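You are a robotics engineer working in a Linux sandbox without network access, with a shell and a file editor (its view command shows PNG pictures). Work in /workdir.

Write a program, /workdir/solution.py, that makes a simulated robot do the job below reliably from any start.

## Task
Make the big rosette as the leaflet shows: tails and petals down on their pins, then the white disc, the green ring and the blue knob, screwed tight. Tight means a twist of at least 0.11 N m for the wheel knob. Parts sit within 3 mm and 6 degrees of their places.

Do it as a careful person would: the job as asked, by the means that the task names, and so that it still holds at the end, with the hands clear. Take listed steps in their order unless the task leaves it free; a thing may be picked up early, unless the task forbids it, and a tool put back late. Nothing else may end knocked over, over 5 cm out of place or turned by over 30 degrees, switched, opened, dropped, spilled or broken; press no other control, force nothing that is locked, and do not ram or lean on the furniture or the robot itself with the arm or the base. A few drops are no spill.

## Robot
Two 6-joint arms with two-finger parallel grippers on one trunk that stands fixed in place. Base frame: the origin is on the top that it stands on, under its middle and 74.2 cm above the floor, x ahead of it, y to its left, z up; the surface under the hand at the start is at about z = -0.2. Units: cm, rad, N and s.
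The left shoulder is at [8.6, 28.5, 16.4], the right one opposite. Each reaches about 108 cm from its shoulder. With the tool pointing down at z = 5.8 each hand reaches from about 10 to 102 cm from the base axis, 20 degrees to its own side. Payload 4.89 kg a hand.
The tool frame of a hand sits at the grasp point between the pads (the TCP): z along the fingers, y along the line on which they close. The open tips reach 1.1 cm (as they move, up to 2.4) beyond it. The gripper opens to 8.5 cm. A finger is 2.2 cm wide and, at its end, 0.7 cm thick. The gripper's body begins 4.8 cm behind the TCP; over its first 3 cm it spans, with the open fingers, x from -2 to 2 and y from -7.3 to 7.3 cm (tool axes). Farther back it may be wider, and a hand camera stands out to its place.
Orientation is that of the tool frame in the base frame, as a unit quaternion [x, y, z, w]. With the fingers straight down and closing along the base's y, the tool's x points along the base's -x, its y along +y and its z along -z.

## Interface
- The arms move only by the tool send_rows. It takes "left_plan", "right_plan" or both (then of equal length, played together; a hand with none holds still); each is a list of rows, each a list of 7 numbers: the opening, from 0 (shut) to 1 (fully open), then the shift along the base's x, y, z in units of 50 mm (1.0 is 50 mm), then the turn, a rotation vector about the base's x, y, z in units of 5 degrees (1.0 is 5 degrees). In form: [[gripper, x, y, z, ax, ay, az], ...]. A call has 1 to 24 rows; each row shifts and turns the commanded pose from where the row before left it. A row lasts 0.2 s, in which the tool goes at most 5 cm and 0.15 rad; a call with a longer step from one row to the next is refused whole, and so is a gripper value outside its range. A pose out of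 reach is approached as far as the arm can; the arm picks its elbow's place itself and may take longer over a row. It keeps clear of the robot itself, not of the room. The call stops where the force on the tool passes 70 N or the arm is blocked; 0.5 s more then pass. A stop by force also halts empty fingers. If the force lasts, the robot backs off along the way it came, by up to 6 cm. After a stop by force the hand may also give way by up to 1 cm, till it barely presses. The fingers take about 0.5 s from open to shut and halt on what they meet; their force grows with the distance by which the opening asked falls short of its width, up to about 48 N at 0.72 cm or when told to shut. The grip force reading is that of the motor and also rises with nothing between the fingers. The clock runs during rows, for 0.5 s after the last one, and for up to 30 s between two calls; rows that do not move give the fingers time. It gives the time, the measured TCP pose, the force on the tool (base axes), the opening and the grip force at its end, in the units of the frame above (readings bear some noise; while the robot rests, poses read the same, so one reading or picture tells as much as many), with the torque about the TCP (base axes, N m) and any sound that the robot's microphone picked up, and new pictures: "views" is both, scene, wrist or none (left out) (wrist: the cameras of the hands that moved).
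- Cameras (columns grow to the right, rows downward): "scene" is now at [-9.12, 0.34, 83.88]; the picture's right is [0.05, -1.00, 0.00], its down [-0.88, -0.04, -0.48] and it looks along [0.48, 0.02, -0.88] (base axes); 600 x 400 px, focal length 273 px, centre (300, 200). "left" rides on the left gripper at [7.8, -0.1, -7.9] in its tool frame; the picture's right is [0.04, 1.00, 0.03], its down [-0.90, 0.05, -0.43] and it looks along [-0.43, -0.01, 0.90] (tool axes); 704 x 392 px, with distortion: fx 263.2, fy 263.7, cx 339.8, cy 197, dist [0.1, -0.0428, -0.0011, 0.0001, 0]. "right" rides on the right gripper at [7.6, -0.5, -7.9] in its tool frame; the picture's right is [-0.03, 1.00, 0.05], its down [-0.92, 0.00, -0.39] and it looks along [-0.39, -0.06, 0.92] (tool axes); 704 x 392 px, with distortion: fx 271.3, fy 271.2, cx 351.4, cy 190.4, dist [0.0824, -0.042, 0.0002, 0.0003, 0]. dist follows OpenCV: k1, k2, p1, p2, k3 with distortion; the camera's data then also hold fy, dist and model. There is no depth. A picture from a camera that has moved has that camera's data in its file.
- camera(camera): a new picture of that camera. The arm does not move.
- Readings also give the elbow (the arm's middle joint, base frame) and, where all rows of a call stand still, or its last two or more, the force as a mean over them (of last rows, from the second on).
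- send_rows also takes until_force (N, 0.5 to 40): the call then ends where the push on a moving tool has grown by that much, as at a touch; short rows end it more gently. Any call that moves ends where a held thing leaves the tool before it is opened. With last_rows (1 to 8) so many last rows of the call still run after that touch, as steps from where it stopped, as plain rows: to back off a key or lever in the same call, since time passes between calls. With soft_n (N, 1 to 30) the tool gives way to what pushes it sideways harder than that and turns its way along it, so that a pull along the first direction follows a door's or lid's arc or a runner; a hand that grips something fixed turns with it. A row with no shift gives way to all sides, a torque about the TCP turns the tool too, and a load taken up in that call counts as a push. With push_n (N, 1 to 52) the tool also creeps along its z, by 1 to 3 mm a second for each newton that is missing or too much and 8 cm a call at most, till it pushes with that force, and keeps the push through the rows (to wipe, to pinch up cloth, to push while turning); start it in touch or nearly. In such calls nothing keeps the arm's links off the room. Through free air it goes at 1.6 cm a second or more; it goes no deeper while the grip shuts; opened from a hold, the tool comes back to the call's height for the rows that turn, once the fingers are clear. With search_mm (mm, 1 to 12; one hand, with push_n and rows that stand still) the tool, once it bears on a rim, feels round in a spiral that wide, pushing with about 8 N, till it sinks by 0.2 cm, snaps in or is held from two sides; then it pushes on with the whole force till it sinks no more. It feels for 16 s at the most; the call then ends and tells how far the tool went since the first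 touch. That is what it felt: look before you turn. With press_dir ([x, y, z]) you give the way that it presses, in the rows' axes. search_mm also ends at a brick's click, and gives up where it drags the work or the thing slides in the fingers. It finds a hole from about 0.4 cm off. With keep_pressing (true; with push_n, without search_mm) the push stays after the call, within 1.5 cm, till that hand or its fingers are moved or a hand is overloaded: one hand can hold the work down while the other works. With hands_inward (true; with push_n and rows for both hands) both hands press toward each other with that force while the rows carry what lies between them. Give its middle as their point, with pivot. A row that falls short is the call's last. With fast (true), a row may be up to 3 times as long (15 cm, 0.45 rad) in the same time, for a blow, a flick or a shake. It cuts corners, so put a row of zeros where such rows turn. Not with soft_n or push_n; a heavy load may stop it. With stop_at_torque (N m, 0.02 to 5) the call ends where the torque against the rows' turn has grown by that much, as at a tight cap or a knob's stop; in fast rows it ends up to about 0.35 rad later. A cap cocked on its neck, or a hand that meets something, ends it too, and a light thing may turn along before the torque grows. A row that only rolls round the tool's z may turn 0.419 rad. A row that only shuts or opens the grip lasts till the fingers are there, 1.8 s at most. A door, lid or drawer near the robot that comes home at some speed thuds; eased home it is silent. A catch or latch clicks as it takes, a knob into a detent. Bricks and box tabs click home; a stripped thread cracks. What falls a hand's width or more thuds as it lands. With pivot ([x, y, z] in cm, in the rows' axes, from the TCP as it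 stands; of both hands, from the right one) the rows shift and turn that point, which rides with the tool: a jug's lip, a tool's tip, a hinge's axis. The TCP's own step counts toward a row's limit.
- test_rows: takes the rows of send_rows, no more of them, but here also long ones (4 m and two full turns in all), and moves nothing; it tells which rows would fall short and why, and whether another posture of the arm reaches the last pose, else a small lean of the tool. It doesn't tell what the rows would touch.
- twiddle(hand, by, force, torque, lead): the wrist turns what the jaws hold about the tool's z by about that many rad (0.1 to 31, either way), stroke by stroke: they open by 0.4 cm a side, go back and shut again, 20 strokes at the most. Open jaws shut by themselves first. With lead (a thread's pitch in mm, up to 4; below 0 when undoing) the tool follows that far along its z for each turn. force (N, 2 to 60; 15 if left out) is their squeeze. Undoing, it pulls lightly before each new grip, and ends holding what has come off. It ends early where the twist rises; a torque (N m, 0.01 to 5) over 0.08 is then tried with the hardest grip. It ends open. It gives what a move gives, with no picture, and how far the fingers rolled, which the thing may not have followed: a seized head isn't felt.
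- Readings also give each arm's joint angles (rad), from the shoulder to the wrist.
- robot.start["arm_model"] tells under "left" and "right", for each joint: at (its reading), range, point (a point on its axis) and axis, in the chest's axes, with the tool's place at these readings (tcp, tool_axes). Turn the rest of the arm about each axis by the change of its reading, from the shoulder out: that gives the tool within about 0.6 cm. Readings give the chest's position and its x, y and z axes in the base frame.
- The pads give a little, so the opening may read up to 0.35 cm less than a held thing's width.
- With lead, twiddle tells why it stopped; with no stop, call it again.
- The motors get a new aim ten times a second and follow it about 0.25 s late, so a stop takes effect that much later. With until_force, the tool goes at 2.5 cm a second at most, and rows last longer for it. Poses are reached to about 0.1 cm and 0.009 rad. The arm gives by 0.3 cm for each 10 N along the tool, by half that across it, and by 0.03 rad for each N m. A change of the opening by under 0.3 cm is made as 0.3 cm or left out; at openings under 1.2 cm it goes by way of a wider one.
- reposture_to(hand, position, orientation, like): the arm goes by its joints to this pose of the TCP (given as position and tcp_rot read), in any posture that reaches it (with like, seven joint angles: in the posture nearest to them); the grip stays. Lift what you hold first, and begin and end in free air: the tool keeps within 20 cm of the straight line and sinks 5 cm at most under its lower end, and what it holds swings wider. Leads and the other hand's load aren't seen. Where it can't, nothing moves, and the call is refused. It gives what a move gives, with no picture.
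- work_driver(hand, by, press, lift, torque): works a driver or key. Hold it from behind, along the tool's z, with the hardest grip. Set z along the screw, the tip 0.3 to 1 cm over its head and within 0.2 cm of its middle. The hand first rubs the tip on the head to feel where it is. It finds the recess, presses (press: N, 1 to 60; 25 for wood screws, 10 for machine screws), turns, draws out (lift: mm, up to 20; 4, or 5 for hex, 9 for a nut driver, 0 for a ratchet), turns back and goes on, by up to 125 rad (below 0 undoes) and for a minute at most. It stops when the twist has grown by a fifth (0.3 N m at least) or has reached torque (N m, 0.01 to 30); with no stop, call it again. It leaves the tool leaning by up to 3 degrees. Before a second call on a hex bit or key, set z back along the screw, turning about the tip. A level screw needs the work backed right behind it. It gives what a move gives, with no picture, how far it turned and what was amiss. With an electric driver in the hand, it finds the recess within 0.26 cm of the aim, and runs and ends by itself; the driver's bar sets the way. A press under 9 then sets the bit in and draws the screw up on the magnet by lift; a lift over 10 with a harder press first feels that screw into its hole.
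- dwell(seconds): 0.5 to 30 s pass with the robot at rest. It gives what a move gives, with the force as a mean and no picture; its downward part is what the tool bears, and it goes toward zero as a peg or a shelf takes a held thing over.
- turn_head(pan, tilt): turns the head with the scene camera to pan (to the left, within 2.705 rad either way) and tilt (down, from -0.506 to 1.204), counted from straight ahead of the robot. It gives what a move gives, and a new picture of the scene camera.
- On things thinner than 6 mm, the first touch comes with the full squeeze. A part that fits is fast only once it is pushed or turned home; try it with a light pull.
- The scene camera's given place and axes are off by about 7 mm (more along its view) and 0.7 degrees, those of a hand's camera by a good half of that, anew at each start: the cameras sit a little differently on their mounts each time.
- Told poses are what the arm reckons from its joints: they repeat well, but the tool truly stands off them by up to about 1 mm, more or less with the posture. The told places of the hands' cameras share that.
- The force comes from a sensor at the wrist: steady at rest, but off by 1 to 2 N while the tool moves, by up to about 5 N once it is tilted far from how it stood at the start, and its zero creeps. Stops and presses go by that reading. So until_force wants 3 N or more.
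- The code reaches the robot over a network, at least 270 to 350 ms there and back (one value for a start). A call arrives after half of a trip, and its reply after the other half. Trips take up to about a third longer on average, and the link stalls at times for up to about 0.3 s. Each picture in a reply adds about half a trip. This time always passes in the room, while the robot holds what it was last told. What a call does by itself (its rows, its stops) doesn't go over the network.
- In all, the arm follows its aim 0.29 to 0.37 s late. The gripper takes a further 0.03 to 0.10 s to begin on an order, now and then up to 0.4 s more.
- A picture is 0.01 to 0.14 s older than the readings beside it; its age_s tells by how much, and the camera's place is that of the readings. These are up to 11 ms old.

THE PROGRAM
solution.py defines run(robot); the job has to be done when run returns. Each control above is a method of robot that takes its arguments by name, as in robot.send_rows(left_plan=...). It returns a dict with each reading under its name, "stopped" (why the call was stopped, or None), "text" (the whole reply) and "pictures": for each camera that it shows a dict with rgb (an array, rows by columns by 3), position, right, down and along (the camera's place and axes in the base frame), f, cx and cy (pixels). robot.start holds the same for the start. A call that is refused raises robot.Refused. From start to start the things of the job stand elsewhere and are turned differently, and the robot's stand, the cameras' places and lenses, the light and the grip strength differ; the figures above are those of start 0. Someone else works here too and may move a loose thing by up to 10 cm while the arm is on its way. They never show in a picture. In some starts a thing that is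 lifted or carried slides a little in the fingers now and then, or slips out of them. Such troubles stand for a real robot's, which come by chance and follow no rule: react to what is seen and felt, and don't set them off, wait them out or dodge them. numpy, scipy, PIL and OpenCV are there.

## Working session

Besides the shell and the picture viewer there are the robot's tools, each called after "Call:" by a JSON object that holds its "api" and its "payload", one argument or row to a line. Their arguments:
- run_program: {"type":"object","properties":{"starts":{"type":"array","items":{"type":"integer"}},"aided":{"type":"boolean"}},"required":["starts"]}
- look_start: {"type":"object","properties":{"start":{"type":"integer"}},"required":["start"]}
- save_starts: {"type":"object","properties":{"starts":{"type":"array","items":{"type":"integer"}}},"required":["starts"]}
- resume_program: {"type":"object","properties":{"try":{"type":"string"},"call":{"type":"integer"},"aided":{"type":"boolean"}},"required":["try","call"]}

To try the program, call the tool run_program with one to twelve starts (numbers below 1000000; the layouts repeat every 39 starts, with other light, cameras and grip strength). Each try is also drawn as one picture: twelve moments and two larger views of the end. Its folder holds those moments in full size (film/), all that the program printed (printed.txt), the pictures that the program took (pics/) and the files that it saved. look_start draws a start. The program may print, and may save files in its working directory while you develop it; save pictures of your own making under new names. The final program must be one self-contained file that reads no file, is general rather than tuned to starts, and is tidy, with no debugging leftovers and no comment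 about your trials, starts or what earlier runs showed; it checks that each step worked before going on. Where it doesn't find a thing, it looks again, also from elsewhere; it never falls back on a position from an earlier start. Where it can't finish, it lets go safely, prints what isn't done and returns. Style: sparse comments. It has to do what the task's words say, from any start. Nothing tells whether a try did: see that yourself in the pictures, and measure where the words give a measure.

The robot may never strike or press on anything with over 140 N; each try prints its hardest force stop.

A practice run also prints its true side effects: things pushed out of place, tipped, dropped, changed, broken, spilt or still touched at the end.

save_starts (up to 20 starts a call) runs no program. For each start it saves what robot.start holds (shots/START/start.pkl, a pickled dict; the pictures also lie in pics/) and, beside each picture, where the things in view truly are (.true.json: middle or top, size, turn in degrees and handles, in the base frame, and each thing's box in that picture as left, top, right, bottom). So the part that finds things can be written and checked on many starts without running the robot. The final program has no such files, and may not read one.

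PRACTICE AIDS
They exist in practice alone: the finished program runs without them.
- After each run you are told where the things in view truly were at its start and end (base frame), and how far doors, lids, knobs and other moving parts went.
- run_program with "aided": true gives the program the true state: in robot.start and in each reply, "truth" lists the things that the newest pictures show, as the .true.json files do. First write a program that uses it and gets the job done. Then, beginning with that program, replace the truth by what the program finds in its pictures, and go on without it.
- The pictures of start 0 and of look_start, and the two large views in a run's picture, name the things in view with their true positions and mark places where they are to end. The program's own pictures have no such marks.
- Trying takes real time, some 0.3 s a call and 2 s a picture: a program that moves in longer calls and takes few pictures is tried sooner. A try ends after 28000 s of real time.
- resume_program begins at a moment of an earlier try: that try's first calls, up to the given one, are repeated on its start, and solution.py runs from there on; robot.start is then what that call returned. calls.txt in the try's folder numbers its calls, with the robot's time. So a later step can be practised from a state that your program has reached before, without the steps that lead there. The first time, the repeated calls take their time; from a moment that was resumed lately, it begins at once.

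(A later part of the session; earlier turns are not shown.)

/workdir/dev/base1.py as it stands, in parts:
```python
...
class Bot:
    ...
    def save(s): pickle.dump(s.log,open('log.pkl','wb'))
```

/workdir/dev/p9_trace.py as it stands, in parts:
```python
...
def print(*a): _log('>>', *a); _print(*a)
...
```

```bash
cd /workdir && sed -n 1010,1311p solution.py
```

```text
            pick = pose @ grasp.tool
            if self.allows(pick):
                tips = carry(pick, finger_prints(grasp.width))
                cost += 0.1 * abs(self.arm.posture(pick)[1])
                cost += 20 * np.exp(-clutter.clearance(tips, 10) / 0.4).mean()
                in_the_way = np.max((cdist(tips[:, :2], rims[:, :2]) < 0.55) * (rims[:, 2] - tips[:, 2:]))
                cost += 9 * (in_the_way > 0.25) + 9 * (in_the_way > 1.2)
                cost += 9 * sum(cdist(tips, failed).min(1).max() < 0.7 for failed in self.failed_picks)
                choices.append((cost + 7, grasp._replace(direct=False)))
                if grasp.direct and self.allows(self.seating_pose(step, inv(grasp.tool))):
                    choices.append((cost, grasp))
        out_of_reach = []
        for _, grasp in sorted(choices, key=lambda choice: choice[0])[:150]:
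            pick, seated = pose @ grasp.tool, self.seating_pose(step, inv(grasp.tool))
            if any(grasp.tool is tool for tool in out_of_reach):
                continue
            if not self.arm.can_go(pick @ shift(z=-8), pick):
                out_of_reach.append(grasp.tool)
            elif not grasp.direct or self.arm.can_go(shift(z=5) @ seated, seated):
                return grasp
        raise Setback(f"the {step.kind} is out of reach")

    def carrying_pose(self):
        lowest = solid(self.shape(self.held.kind)[0], self.arm.pose @ self.grip)[:, 2].min()
        return self.arm.raised(self.arm.pose[2, 3] + self.table + CARRY_HEIGHT - lowest)

    def check_grip(self, view):
        """Measures how the part sits in the fingers."""
        kind = self.held.kind
        if not self.arm.holds:
            raise Setback(f"the {kind} has slipped out")
        found = fit_or_search([view], self.shape(kind), view.tool @ self.grip, (0.3, 0.1, 0.05, 0.006, 0.012, 0.05),
                              (0.5, 0.1, 0.3, 0.04, 0.15, 0.08))
        if found.share < 0.45:
            raise Setback(f"the {kind} sits badly in the fingers")
        self.grip = inv(view.tool) @ found.pose

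    def pick(self, step, pose, view, grasp):
        arm, planned = self.arm, pose @ grasp.tool
        arm.opening = (grasp.width + 2 * FINGER_GAP) / FULL_OPENING
        arm.go(planned @ shift(z=-8))
        seen, share = self.locate([view, arm.look(planned @ shift(z=-3.5), pace=SLOW)], step.kind, pose)
        if share < 0.55:
            raise Setback(f"the {step.kind} has been moved")
        if step.kind in ROUND:
            seen = seen @ turn(z=heading(pose) - heading(seen))
        goal = seen @ grasp.tool
        if not arm.can_go(goal):
            goal = shift(*(seen - pose)[:3, 3]) @ planned
        self.failed_picks.append(carry(goal, finger_prints(grasp.width)))
        arm.take(goal, grasp.width)
        self.held, self.grip, self.failed_picks = step, inv(arm.pose) @ seen, []
        self.done = [other for other in self.done if other != step]
        self.check_grip(arm.look(shift(z=1) @ arm.pose, self.carrying_pose(), pace=SLOW))

    def drag_clear(self, step, pose, view, grasp):
        """Draws the part into the open, with the shut fingers bearing on its top."""
        arm, shape = self.arm, self.shape(step.kind)
        rim = carry(pose, lifted(np.vstack([shape[0].points + out * shape[0].normals for out in (0, 0.7, 1.4)]), 0))
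        ways = lifted(disk(2.5, 0, 0, 24).points, 0)
        clutter = self.clutter_around(step, pose, view)
        cost = sum(np.exp(-clutter.clearance(rim + share * ways[:, None], 10) / 0.4).mean(1) for share in (0.5, 1))
        cost += 0.01 * abs(norm(pose[:2, 3] + ways[:, :2] - arm.base[:2], axis=1) - EASY_REACH)
        way = ways[np.argmin(cost)]
        above = pose @ pose_of((0, 0, shape[-1].high + 1.5), grasp.tool[:3, :3]) @ shift(z=-tip_reach(0))
        arm.opening = 0.0
        arm.go(above @ shift(z=-6))
        arm.go(above, pace=SLOW)
        self.left_at[step], self.failed_picks = shift(*way) @ pose, []
        if arm.feel((0, 0, -2.8), 4, 0.2):
            arm.send([np.zeros(6)] * 3 + [np.r_[way, 0, 0, 0] / 12] * 12, push_n=4, press_dir=[0, 0, -1])
        arm.go(arm.raised(9), pace=2)

    def let_go(self):
        self.arm.grip(max(self.arm.width + 0.7, 2))
        if self.held:
            self.left_at[self.held] = self.arm.pose @ self.grip
            self.held = None
        return self.arm.look(self.arm.pose @ shift(z=-4), pace=SLOW)

    def set_down(self):
        """Lays the held part on a free spot from which it can be taken with an upright hand."""
        arm, body = self.arm, self.shape(self.held.kind)[0]
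        clutter = Clutter(self.survey, self.survey.tool[:2, 3], 30, self.table + 0.7)
        spots = lifted(np.mgrid[18:52:1.5, -42:46:1.5].reshape(2, -1).T + (0, self.middle), self.table + 2.2)
        spots = spots[abs(norm(spots[:, :2] - arm.base[:2], axis=1) - EASY_REACH) < 11]
        for step in self.left_at.keys() - {self.held, *self.done}:
            spots = spots[norm(spots - self.left_at[step][:3, 3], axis=1) > 12]
        needs = np.r_[lifted(np.r_[body.points, body.points / 2], 0), carry(inv(self.grip), finger_prints(arm.width))]
        choices = []
        for angle in range(0, 360, 30):
            room = clutter.clearance(spots[:, None] + carry(turn(z=angle * DEG), needs), 0).min(1)
            for spot, free in zip(spots[room > 0.2], room[room > 0.2]):
                tool = shift(*spot) @ turn(z=angle * DEG) @ inv(self.grip)
                if self.allows(shift(z=-2.2) @ tool):
                    twist = abs(arm.posture(tool)[1] - arm.posture(arm.pose)[1])
                    way = apart(tool, arm.pose) + apart(tool, self.backing)
                    choices.append((way + twist - 15 * min(free, 2), tool))
        for _, tool in sorted(choices, key=lambda choice: choice[0])[:200:10]:
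            if arm.can_go(shift(z=CARRY_HEIGHT - 2.2) @ tool, shift(z=-2.2) @ tool):
                arm.go(shift(z=CARRY_HEIGHT - 2.2) @ tool, tool, pace=2.5)
                break
        arm.feel((0, 0, self.table - 0.4 - (arm.pose @ self.grip)[2, 3]), 4, 0.15)
        self.let_go()

    def line_up(self, step):
        """Brings the part over its seat, looking at both, and returns the tool's pose for seating it."""
        arm, height = self.arm, HANDLING[step.kind].travel * self.size
        for _ in range(4):
            goal = self.seating_pose(step, self.grip)
            rise = self.table + CARRY_HEIGHT - (goal @ self.grip)[2, 3]
            # Unless the camera is over the holes, the hand has to stand aside to see enough of the backing.
            aside = 6.5 if step.kind in ROUND else 11 * (self.grip[0, 0] > 0)
            view = arm.look(self.carrying_pose(), shift(*-aside * goal[:2, 0], rise) @ goal, pace=2.5)
            self.check_grip(view)
            if not self.track_backing(view):
                continue
            if not aside:
                view = arm.look(shift(z=height + 0.5) @ self.seating_pose(step, self.grip), pace=SLOW)
                self.check_grip(view)
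                if not self.track_backing(view):
                    continue
            goal = self.seating_pose(step, self.grip)
            if step.kind == "ring":
                disc = self.backing @ self.seat(self.steps[-3])
                seen = fit([self.past_load(view)], self.shape("disc"), disc, (0.3, 0.3, 0.03, 0, 0, 0)).pose
                goal = shift(*(seen - disc)[:2, 3]) @ goal
            return goal
        raise Setback("the backing does not stay put")

    def lower_onto_seat(self, step):
        arm, holes = self.arm, self.size * lifted(HOLES[step.kind], 0)
        for x, y in (0, 0), (0, 0), (0.1, 0), (-0.1, 0), (0, 0.1), (0, -0.1):
            goal = self.line_up(step) @ shift(x, y)
            above = shift(z=HANDLING[step.kind].travel * self.size + 0.4) @ goal
            arm.go(shift(z=arm.pose[2, 3] - above[2, 3]) @ above, above, pace=SLOW)
            arm.settle(above, carry(self.grip, holes))
            arm.feel((0, 0, goal[2, 3] - 0.4 - arm.pose[2, 3]), 7, 0.1)
            self.check_grip(arm.look())
            if self.gap(step, arm.pose @ self.grip) < HANDLING[step.kind].gap:
                return
            arm.go(above, pace=0.3)
        raise Setback(f"the {step.kind} does not go down")

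    def put_on(self, step):
        self.lower_onto_seat(step)
        if step.kind == "knob":
            self.arm.twist((self.arm.pose @ self.grip)[:3, 3], 1.2, SNUG)
        if not self.is_seated(step, self.let_go()):
            raise Setback(f"the {step.kind} is not on its seat")

    def next_step(self):
        """Where a part is hemmed in on its tray, its neighbours go first. What covers a seat has to come off."""
        due = self.due()
        failures = sum(not self.is_near_work(prints[0]) for prints in self.failed_picks)
        covering = [step for step in self.steps[-4:]
                    if step in self.done and self.seat(step)[2, 3] > self.seat(due[0])[2, 3]]
        return covering[-1] if covering else due[failures // 2 % len(due)]

    def add_part(self, attempt):
        step = self.next_step()
        if attempt % 6 == 5 and step in self.left_at and self.arm.leaves_free(self.left_at[step]):
            self.use(self.other)
        pose, view = self.find(step)
        if self.shaken:
            self.inspect(solids(self.shape(step.kind), pose))
            self.shaken = attempt > 0
        if step in self.done or apart(pose, self.backing @ self.seat(step)) > 1 or not self.is_seated(step, view):
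            grasp = self.choose_grasp(step, pose, view)
            failures = sum(norm(prints.mean(0) - pose[:3, 3]) < 5 for prints in self.failed_picks)
            if failures >= 3 and pose[2, 3] < self.table + 1.2 and self.is_near_work(pose[:3, 3]):
                self.drag_clear(step, pose, view, grasp)
                raise Setback(f"the {step.kind} is hemmed in")
            self.pick(step, pose, view, grasp)
            hid_petals = step.kind == "disc" and apart(pose, self.backing) < 12
            if not grasp.direct or step not in self.due() or hid_petals:
                raise Setback(f"the {step.kind} has to be laid aside first")
            self.put_on(step)
        self.done.append(step)

    def check_hold(self):
        self.other.note(self.arm.reply)
        if not self.other.holds:
            raise Setback("the holding hand has slipped")

    def wring_to(self, torque):
        readings = [0.0]
        while len(readings) < 15 and np.mean(readings[-2:]) < torque:
            readings.append(self.arm.wring())
            self.check_hold()
        return np.mean(readings[-2:]) >= torque

    def screw_down(self, tool):
        """Turns the knob stroke by stroke: briskly till it is snug, then slowly till it is tight."""
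        arm, snug = self.arm, False
        for _ in range(40):
            arm.grip(self.width("knob") + 2 * FINGER_GAP)
            arm.go(tool @ turn(z=-STROKE / 2))
            self.check_hold()
            idle = arm.moment[2]
            if abs(idle) > 0.1:
                break
            arm.squeeze(self.width("knob"))
            if snug and self.wring_to(idle + TIGHT):
                return
            snug = not snug and arm.twist(tool[:3, 3], STROKE, SNUG)
        raise Setback("the knob does not get tight")

    def tightening_poses(self):
        """The working hand on the knob. The other one leans away, and reaches deep round a petal clear of the tails."""
        knob = self.backing @ self.seat(self.steps[-1]) @ shift(z=HANDLING["knob"].height)
        petals = [self.backing @ self.seat(step) for step in self.steps if step.kind == "petal" and step.seat]
        for petal in sorted(petals, key=lambda petal: self.arm.outer * petal[1, 3])[:3]:
            on_knob = leaning(pose_of(knob[:3, 3], petal[:3, :3]), self.width("knob"), 0)
            on_petal = leaning(petal @ shift(self.size, 0, -0.6) @ turn(z=np.pi), self.width("petal"), -36)
            if (all(self.allows(on_knob @ turn(z=end * STROKE / 2)) for end in (-1, 1))
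                    and self.before_leaflet(carry(on_petal @ shift(z=-10), HAND), 1)
                    and self.other.can_go(self.other.waypoint, on_petal @ shift(z=-10), on_petal)):
                return on_knob, on_petal
        raise Setback("the rosette cannot be held still")

    def tighten(self, attempt):
        self.use(self.arms[attempt // 2 % 2])
        arm, holder = self.arm, self.other
        arm.opening = (self.width("knob") + 2 * FINGER_GAP) / FULL_OPENING
        holder.opening = (self.width("petal") + 2 * FINGER_GAP) / FULL_OPENING
        if not self.track_backing(arm.look(arm.raised(10), shift(z=5) @ self.tightening_poses()[0])):
            raise Setback("the backing has been moved")
        on_knob, on_petal = self.tightening_poses()
        arm.take(on_knob, self.width("knob"))
        try:
            holder.go(holder.waypoint, on_petal @ shift(z=-8))
            holder.take(on_petal, self.width("petal") - 0.1)
            self.screw_down(on_knob)
        finally:
            arm.grip(self.width("knob") + 2 * FINGER_GAP)
            holder.grip(self.width("petal") + 2 * FINGER_GAP)
            holder.go(holder.raised(11), pace=2)
        seat = self.backing @ self.seat(self.steps[-1])
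        pose, share = self.locate([self.let_go()], "knob", seat)
        if share < 0.55 or pose[2, 3] > seat[2, 3] + 0.3:
            raise Setback("the knob sticks before it is down")

    # The course of the job

    def free_hand(self):
        """Leaves the working hand empty and above the work."""
        arm = self.arm
        if self.held:
            arm.go(self.carrying_pose(), pace=SLOW)
            if arm.holds:
                self.set_down()
            else:
                self.shaken = True
        if arm.squeezing:
            self.let_go()
        arm.go(arm.raised(9), pace=2)

    def persist(self, action, *arguments):
        for attempt in range(TRIES):
            try:
                if attempt:
                    self.free_hand()
                return action(*arguments, attempt)
            except (Setback, self.robot.Refused):
                if attempt == TRIES - 1:
                    raise

    def run(self):
        for arm in self.arms:
            arm.go(shift(min(0, 36 - arm.pose[0, 3]), 0, 1) @ arm.pose)
        self.persist(self.read_leaflet)
        self.persist(self.calibrate, self.right)
        self.persist(self.calibrate, self.left)
        self.persist(self.make_room)
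        for _ in range(3 * len(self.steps)):
            self.persist(self.add_part)
            if self.steps[-1] in self.done:
                self.persist(self.tighten)
                self.tight = True
                break
        if self.missing():
            raise Setback("parts have come off again")

    def withdraw(self, _attempt):
        self.free_hand()
        for arm in self.arms:
            arm.go(arm.raised(16), pace=2)


def run(robot):
    job = Job(robot)
    try:
        job.run()
    except (Setback, robot.Refused) as setback:
        left = [f"{step.colour} {step.kind}" for step in job.missing()] if job.steps else ["all parts"]
        left += [] if job.tight else ["tightening the knob"]
        print(f"Not done: {', '.join(left)}. Reason: {setback}.")
    try:
        job.persist(job.withdraw)
    except (Setback, robot.Refused) as setback:
        print(f"The hands are not clear: {setback}.")
```

View /workdir/runs/043_start31/film.png

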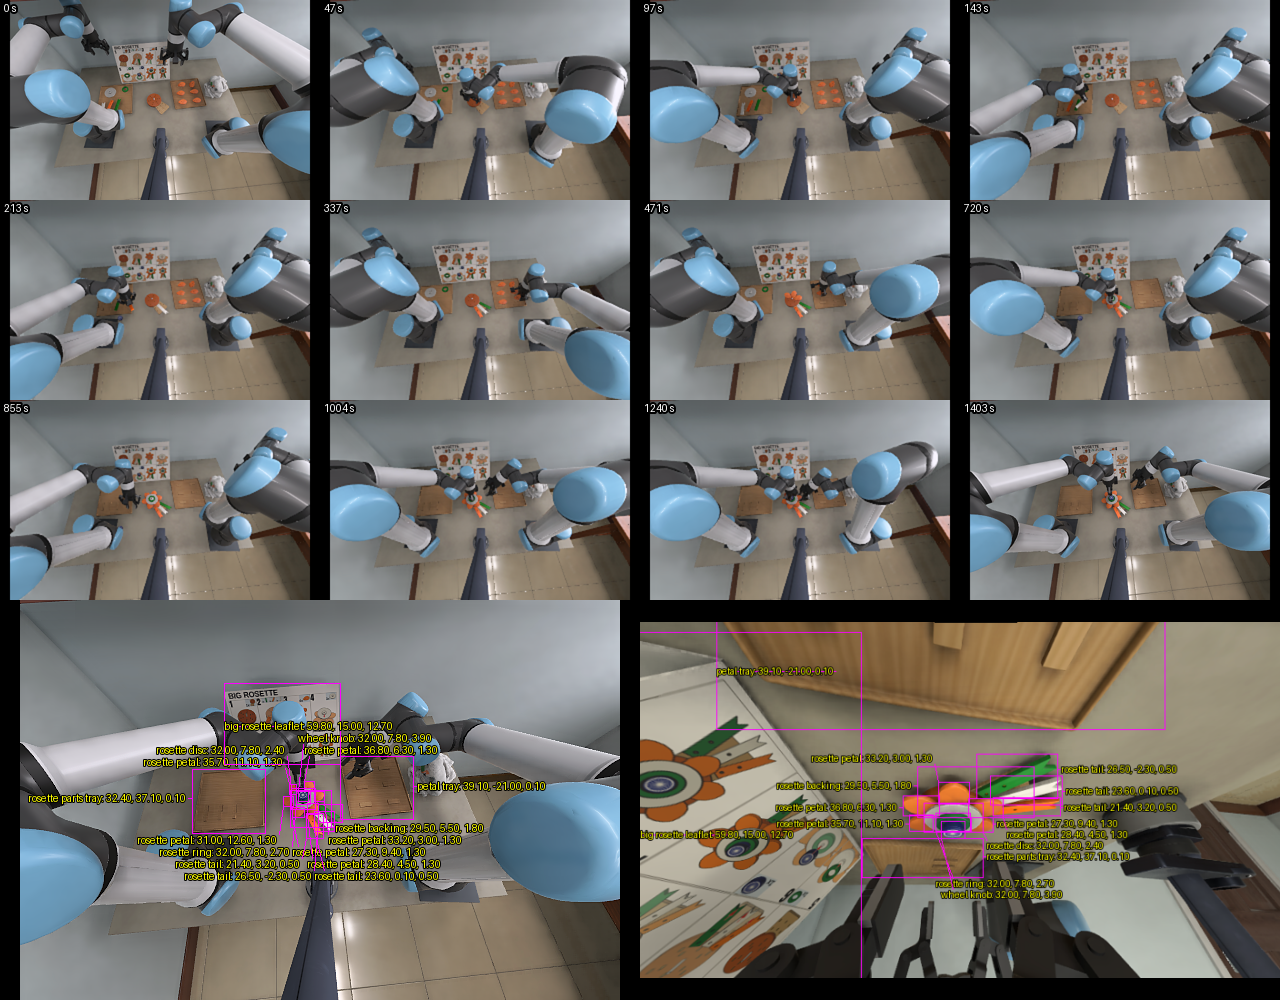

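```bash
cd /workdir && mkdir -p chk && python3 - <<'E'
from PIL import Image, ImageDraw
import glob
for part,ss in enumerate((range(29,34),range(34,39))):
    W=Image.new('RGB',(1408,392*5))
    for i,s in enumerate(ss):
        p=sorted(glob.glob(f'runs/043_start{s}/pics/*_left.png'))
        a=Image.open(p[1]).convert('RGB'); b=Image.open(p[-1]).convert('RGB')
        ImageDraw.Draw(a).text((5,5),str(s),fill=(255,0,0))
        W.paste(a,(0,392*i)); W.paste(b,(704,392*i))
    W.save(f'chk/final_{part}.png')
E
sed -n 1,6p runs/043_start31/calls.txt | cut -c1-260; sed -n 45,75p runs/043_start31/calls.txt | cut -c1-220
```

```text
1 2.0 s send_rows
2 3.4 s send_rows
3 8.4 s send_rows
4 11.6 s send_rows
5 20.4 s send_rows
6 25.9 s send_rows
45 108.9 s send_rows
46 111.9 s send_rows
47 116.2 s send_rows
48 119.8 s send_rows
49 120.5 s test_rows
50 120.9 s test_rows
51 122.5 s send_rows
52 125.6 s send_rows
53 126.1 s test_rows
54 128.0 s send_rows
55 131.0 s send_rows
56 132.8 s send_rows
57 136.2 s send_rows
58 142.8 s send_rows
59 148.7 s send_rows
60 153.7 s send_rows
61 156.8 s send_rows
62 158.8 s send_rows
63 160.2 s send_rows
64 164.5 s send_rows
65 164.9 s camera
66 166.8 s send_rows
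67 169.7 s send_rows
68 175.4 s send_rows
69 179.1 s send_rows
70 180.1 s test_rows
71 180.5 s test_rows
72 186.5 s send_rows
73 189.3 s send_rows
74 192.3 s send_rows
75 192.8 s test_rows
```

View /workdir/chk/final_0.png

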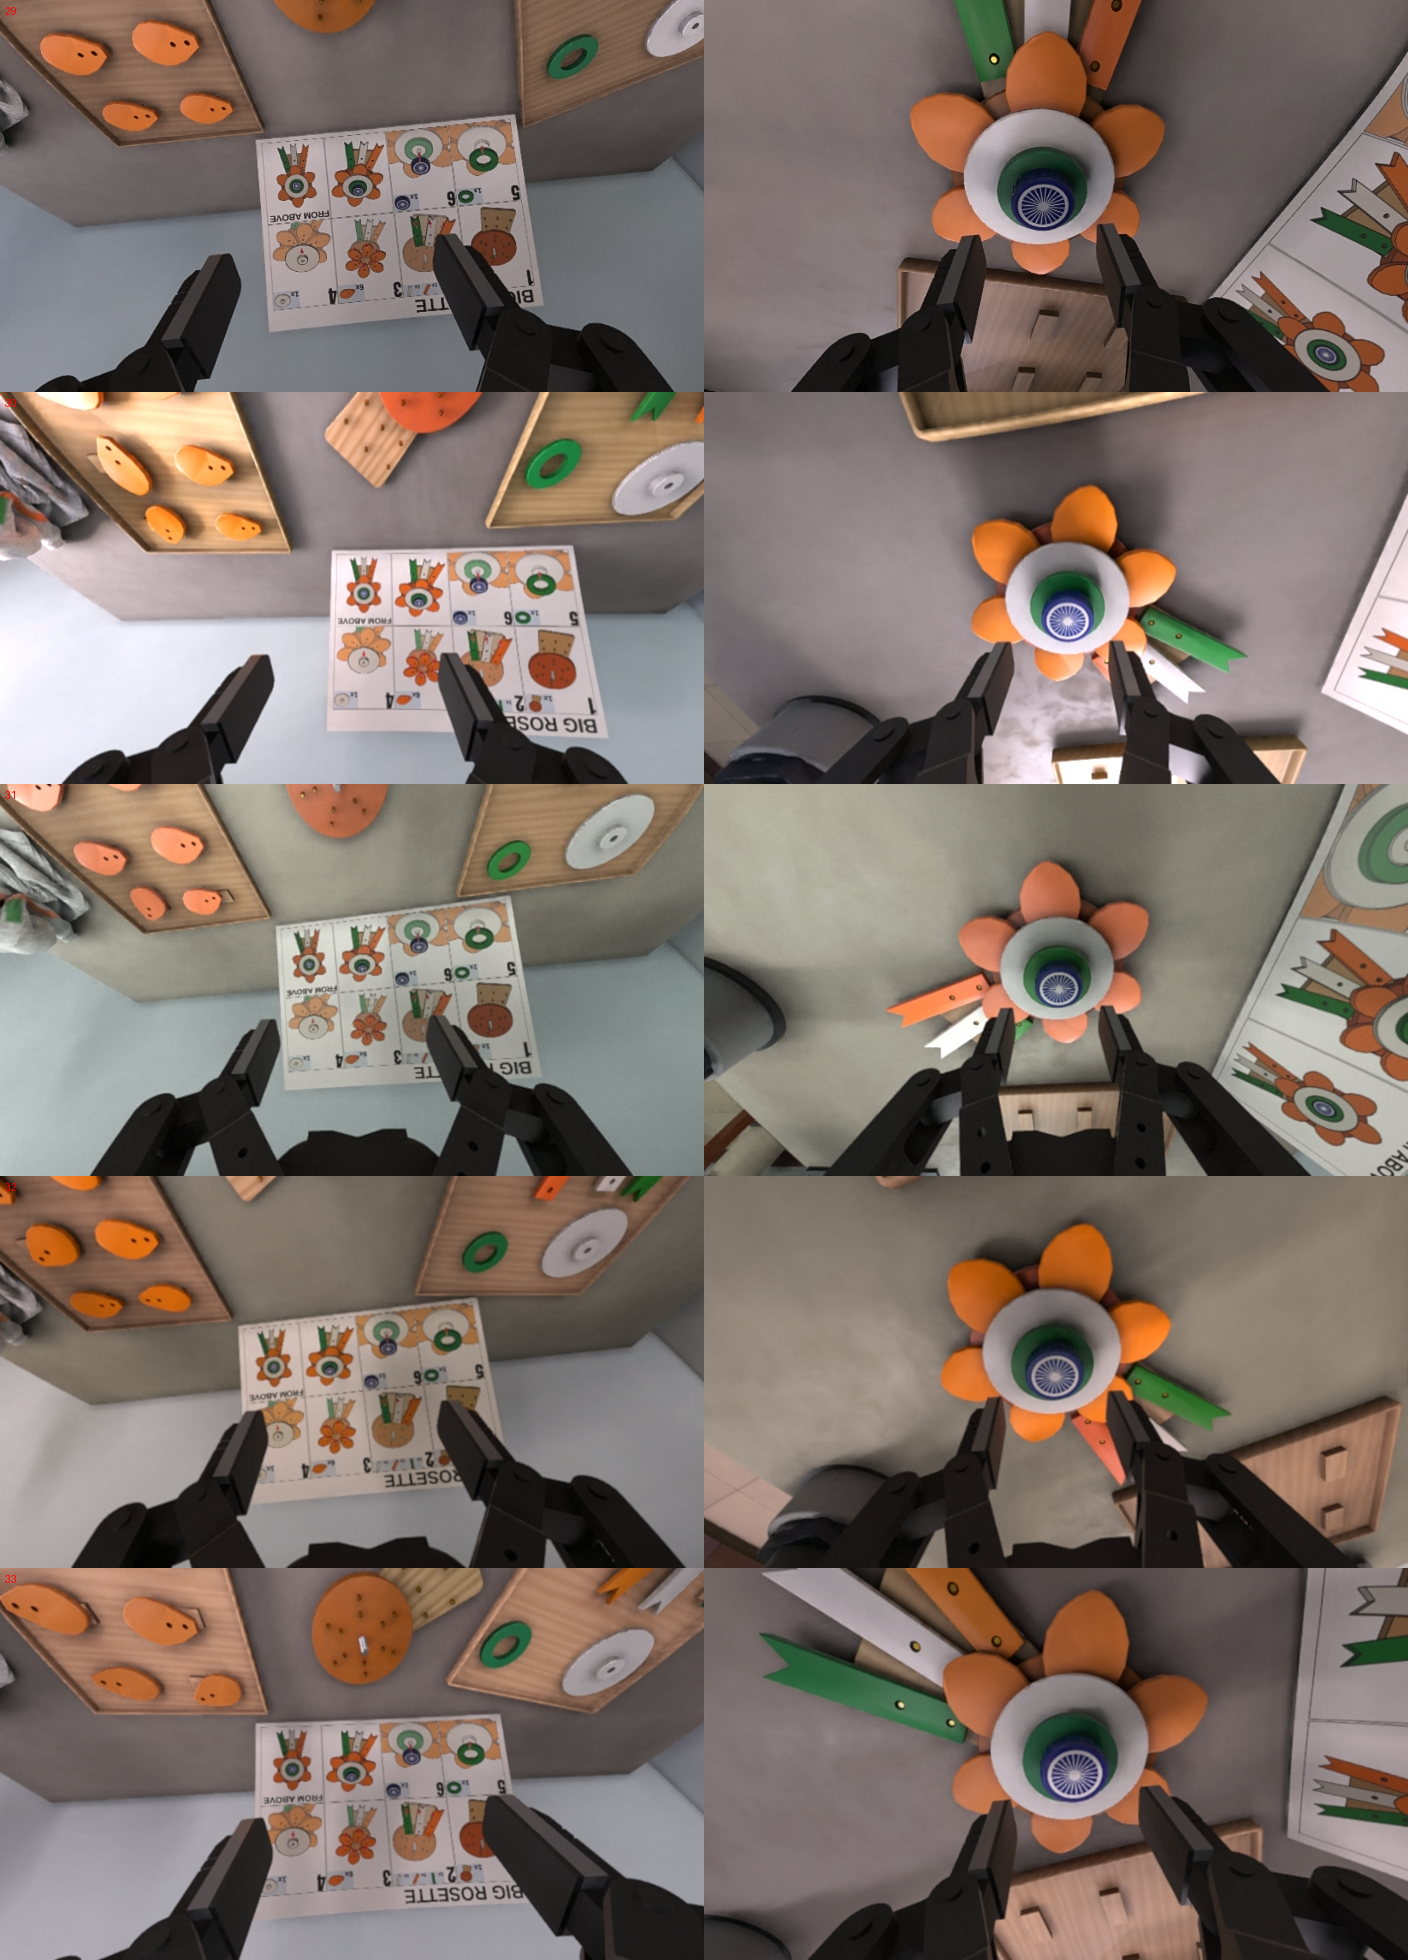

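View /workdir/chk/final_1.png

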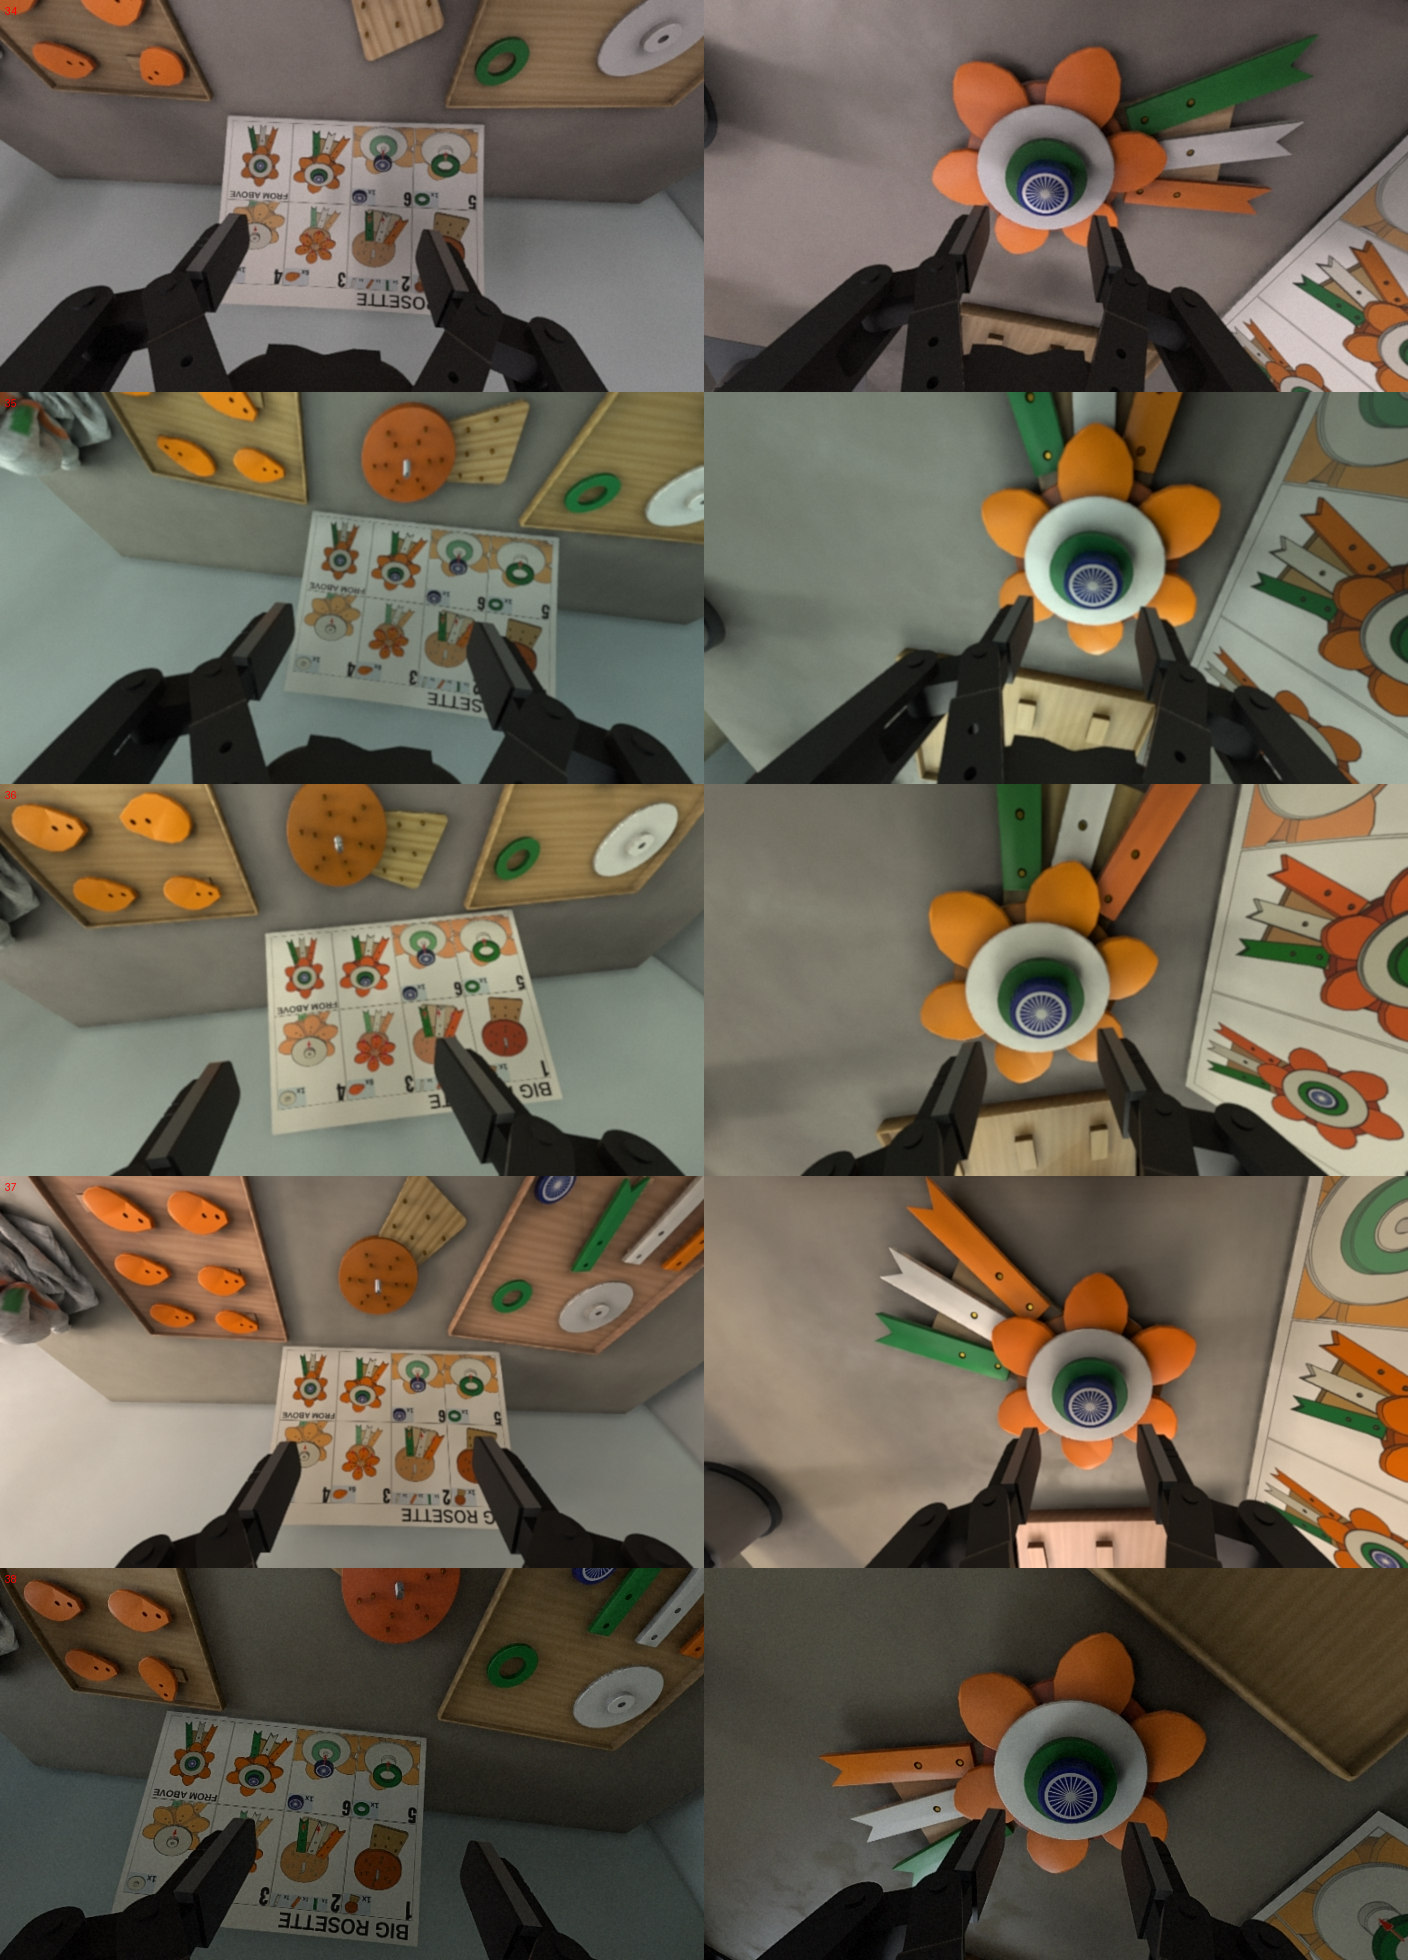

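```bash
cd /workdir && python3 - <<'E'
from PIL import Image, ImageDraw
import glob
for s in range(29,39):
    p=sorted(glob.glob(f'runs/043_start{s}/pics/*.png'))[20:]
    cols=9; w,h=220,122
    rows=-(-len(p)//cols)
    W=Image.new('RGB',(cols*w,rows*h))
    for i,f in enumerate(p):
        a=Image.open(f).convert('RGB').resize((w,h),Image.LANCZOS)
        ImageDraw.Draw(a).text((2,2),f.split('/')[-1][:5],fill=(255,0,255))
        W.paste(a,(w*(i%cols),h*(i//cols)))
    W.save(f'chk/sheet_{s}.png')
    n=sum('camera' in l for l in open(f'runs/043_start{s}/calls.txt'))
    print(s,len(p),'lowerings',n)
E
```

```text
29 103 lowerings 12
30 103 lowerings 12
31 113 lowerings 14
32 108 lowerings 13
33 107 lowerings 12
34 115 lowerings 13
35 105 lowerings 12
36 101 lowerings 12
37 97 lowerings 12
38 107 lowerings 13
```

View /workdir/chk/sheet_31.png

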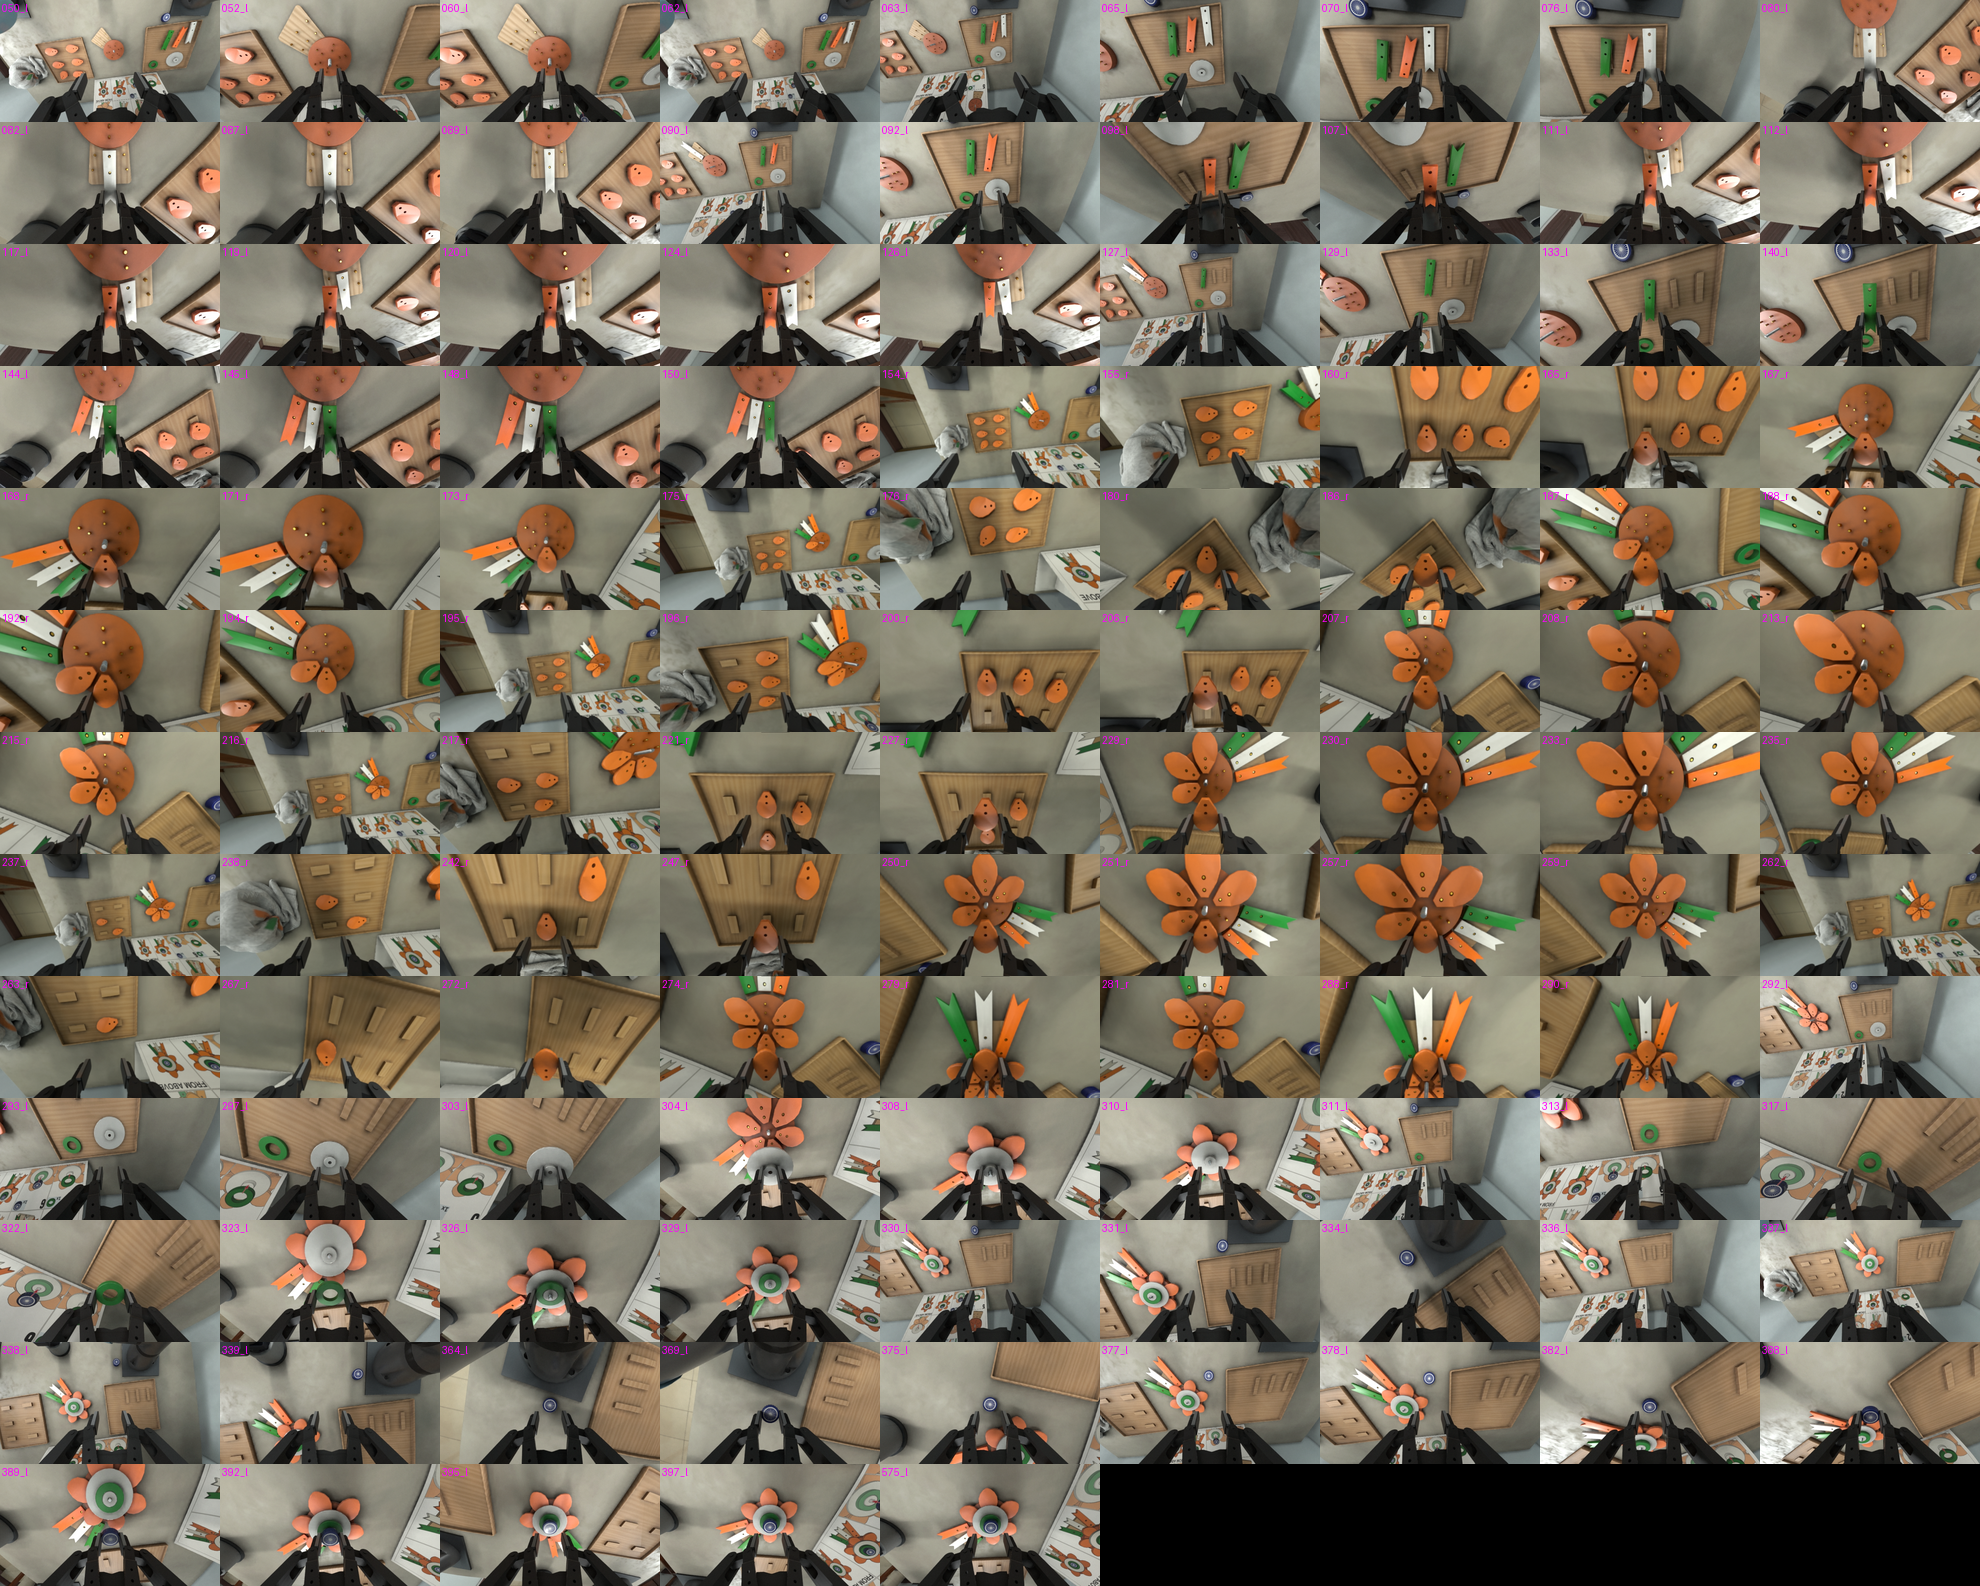

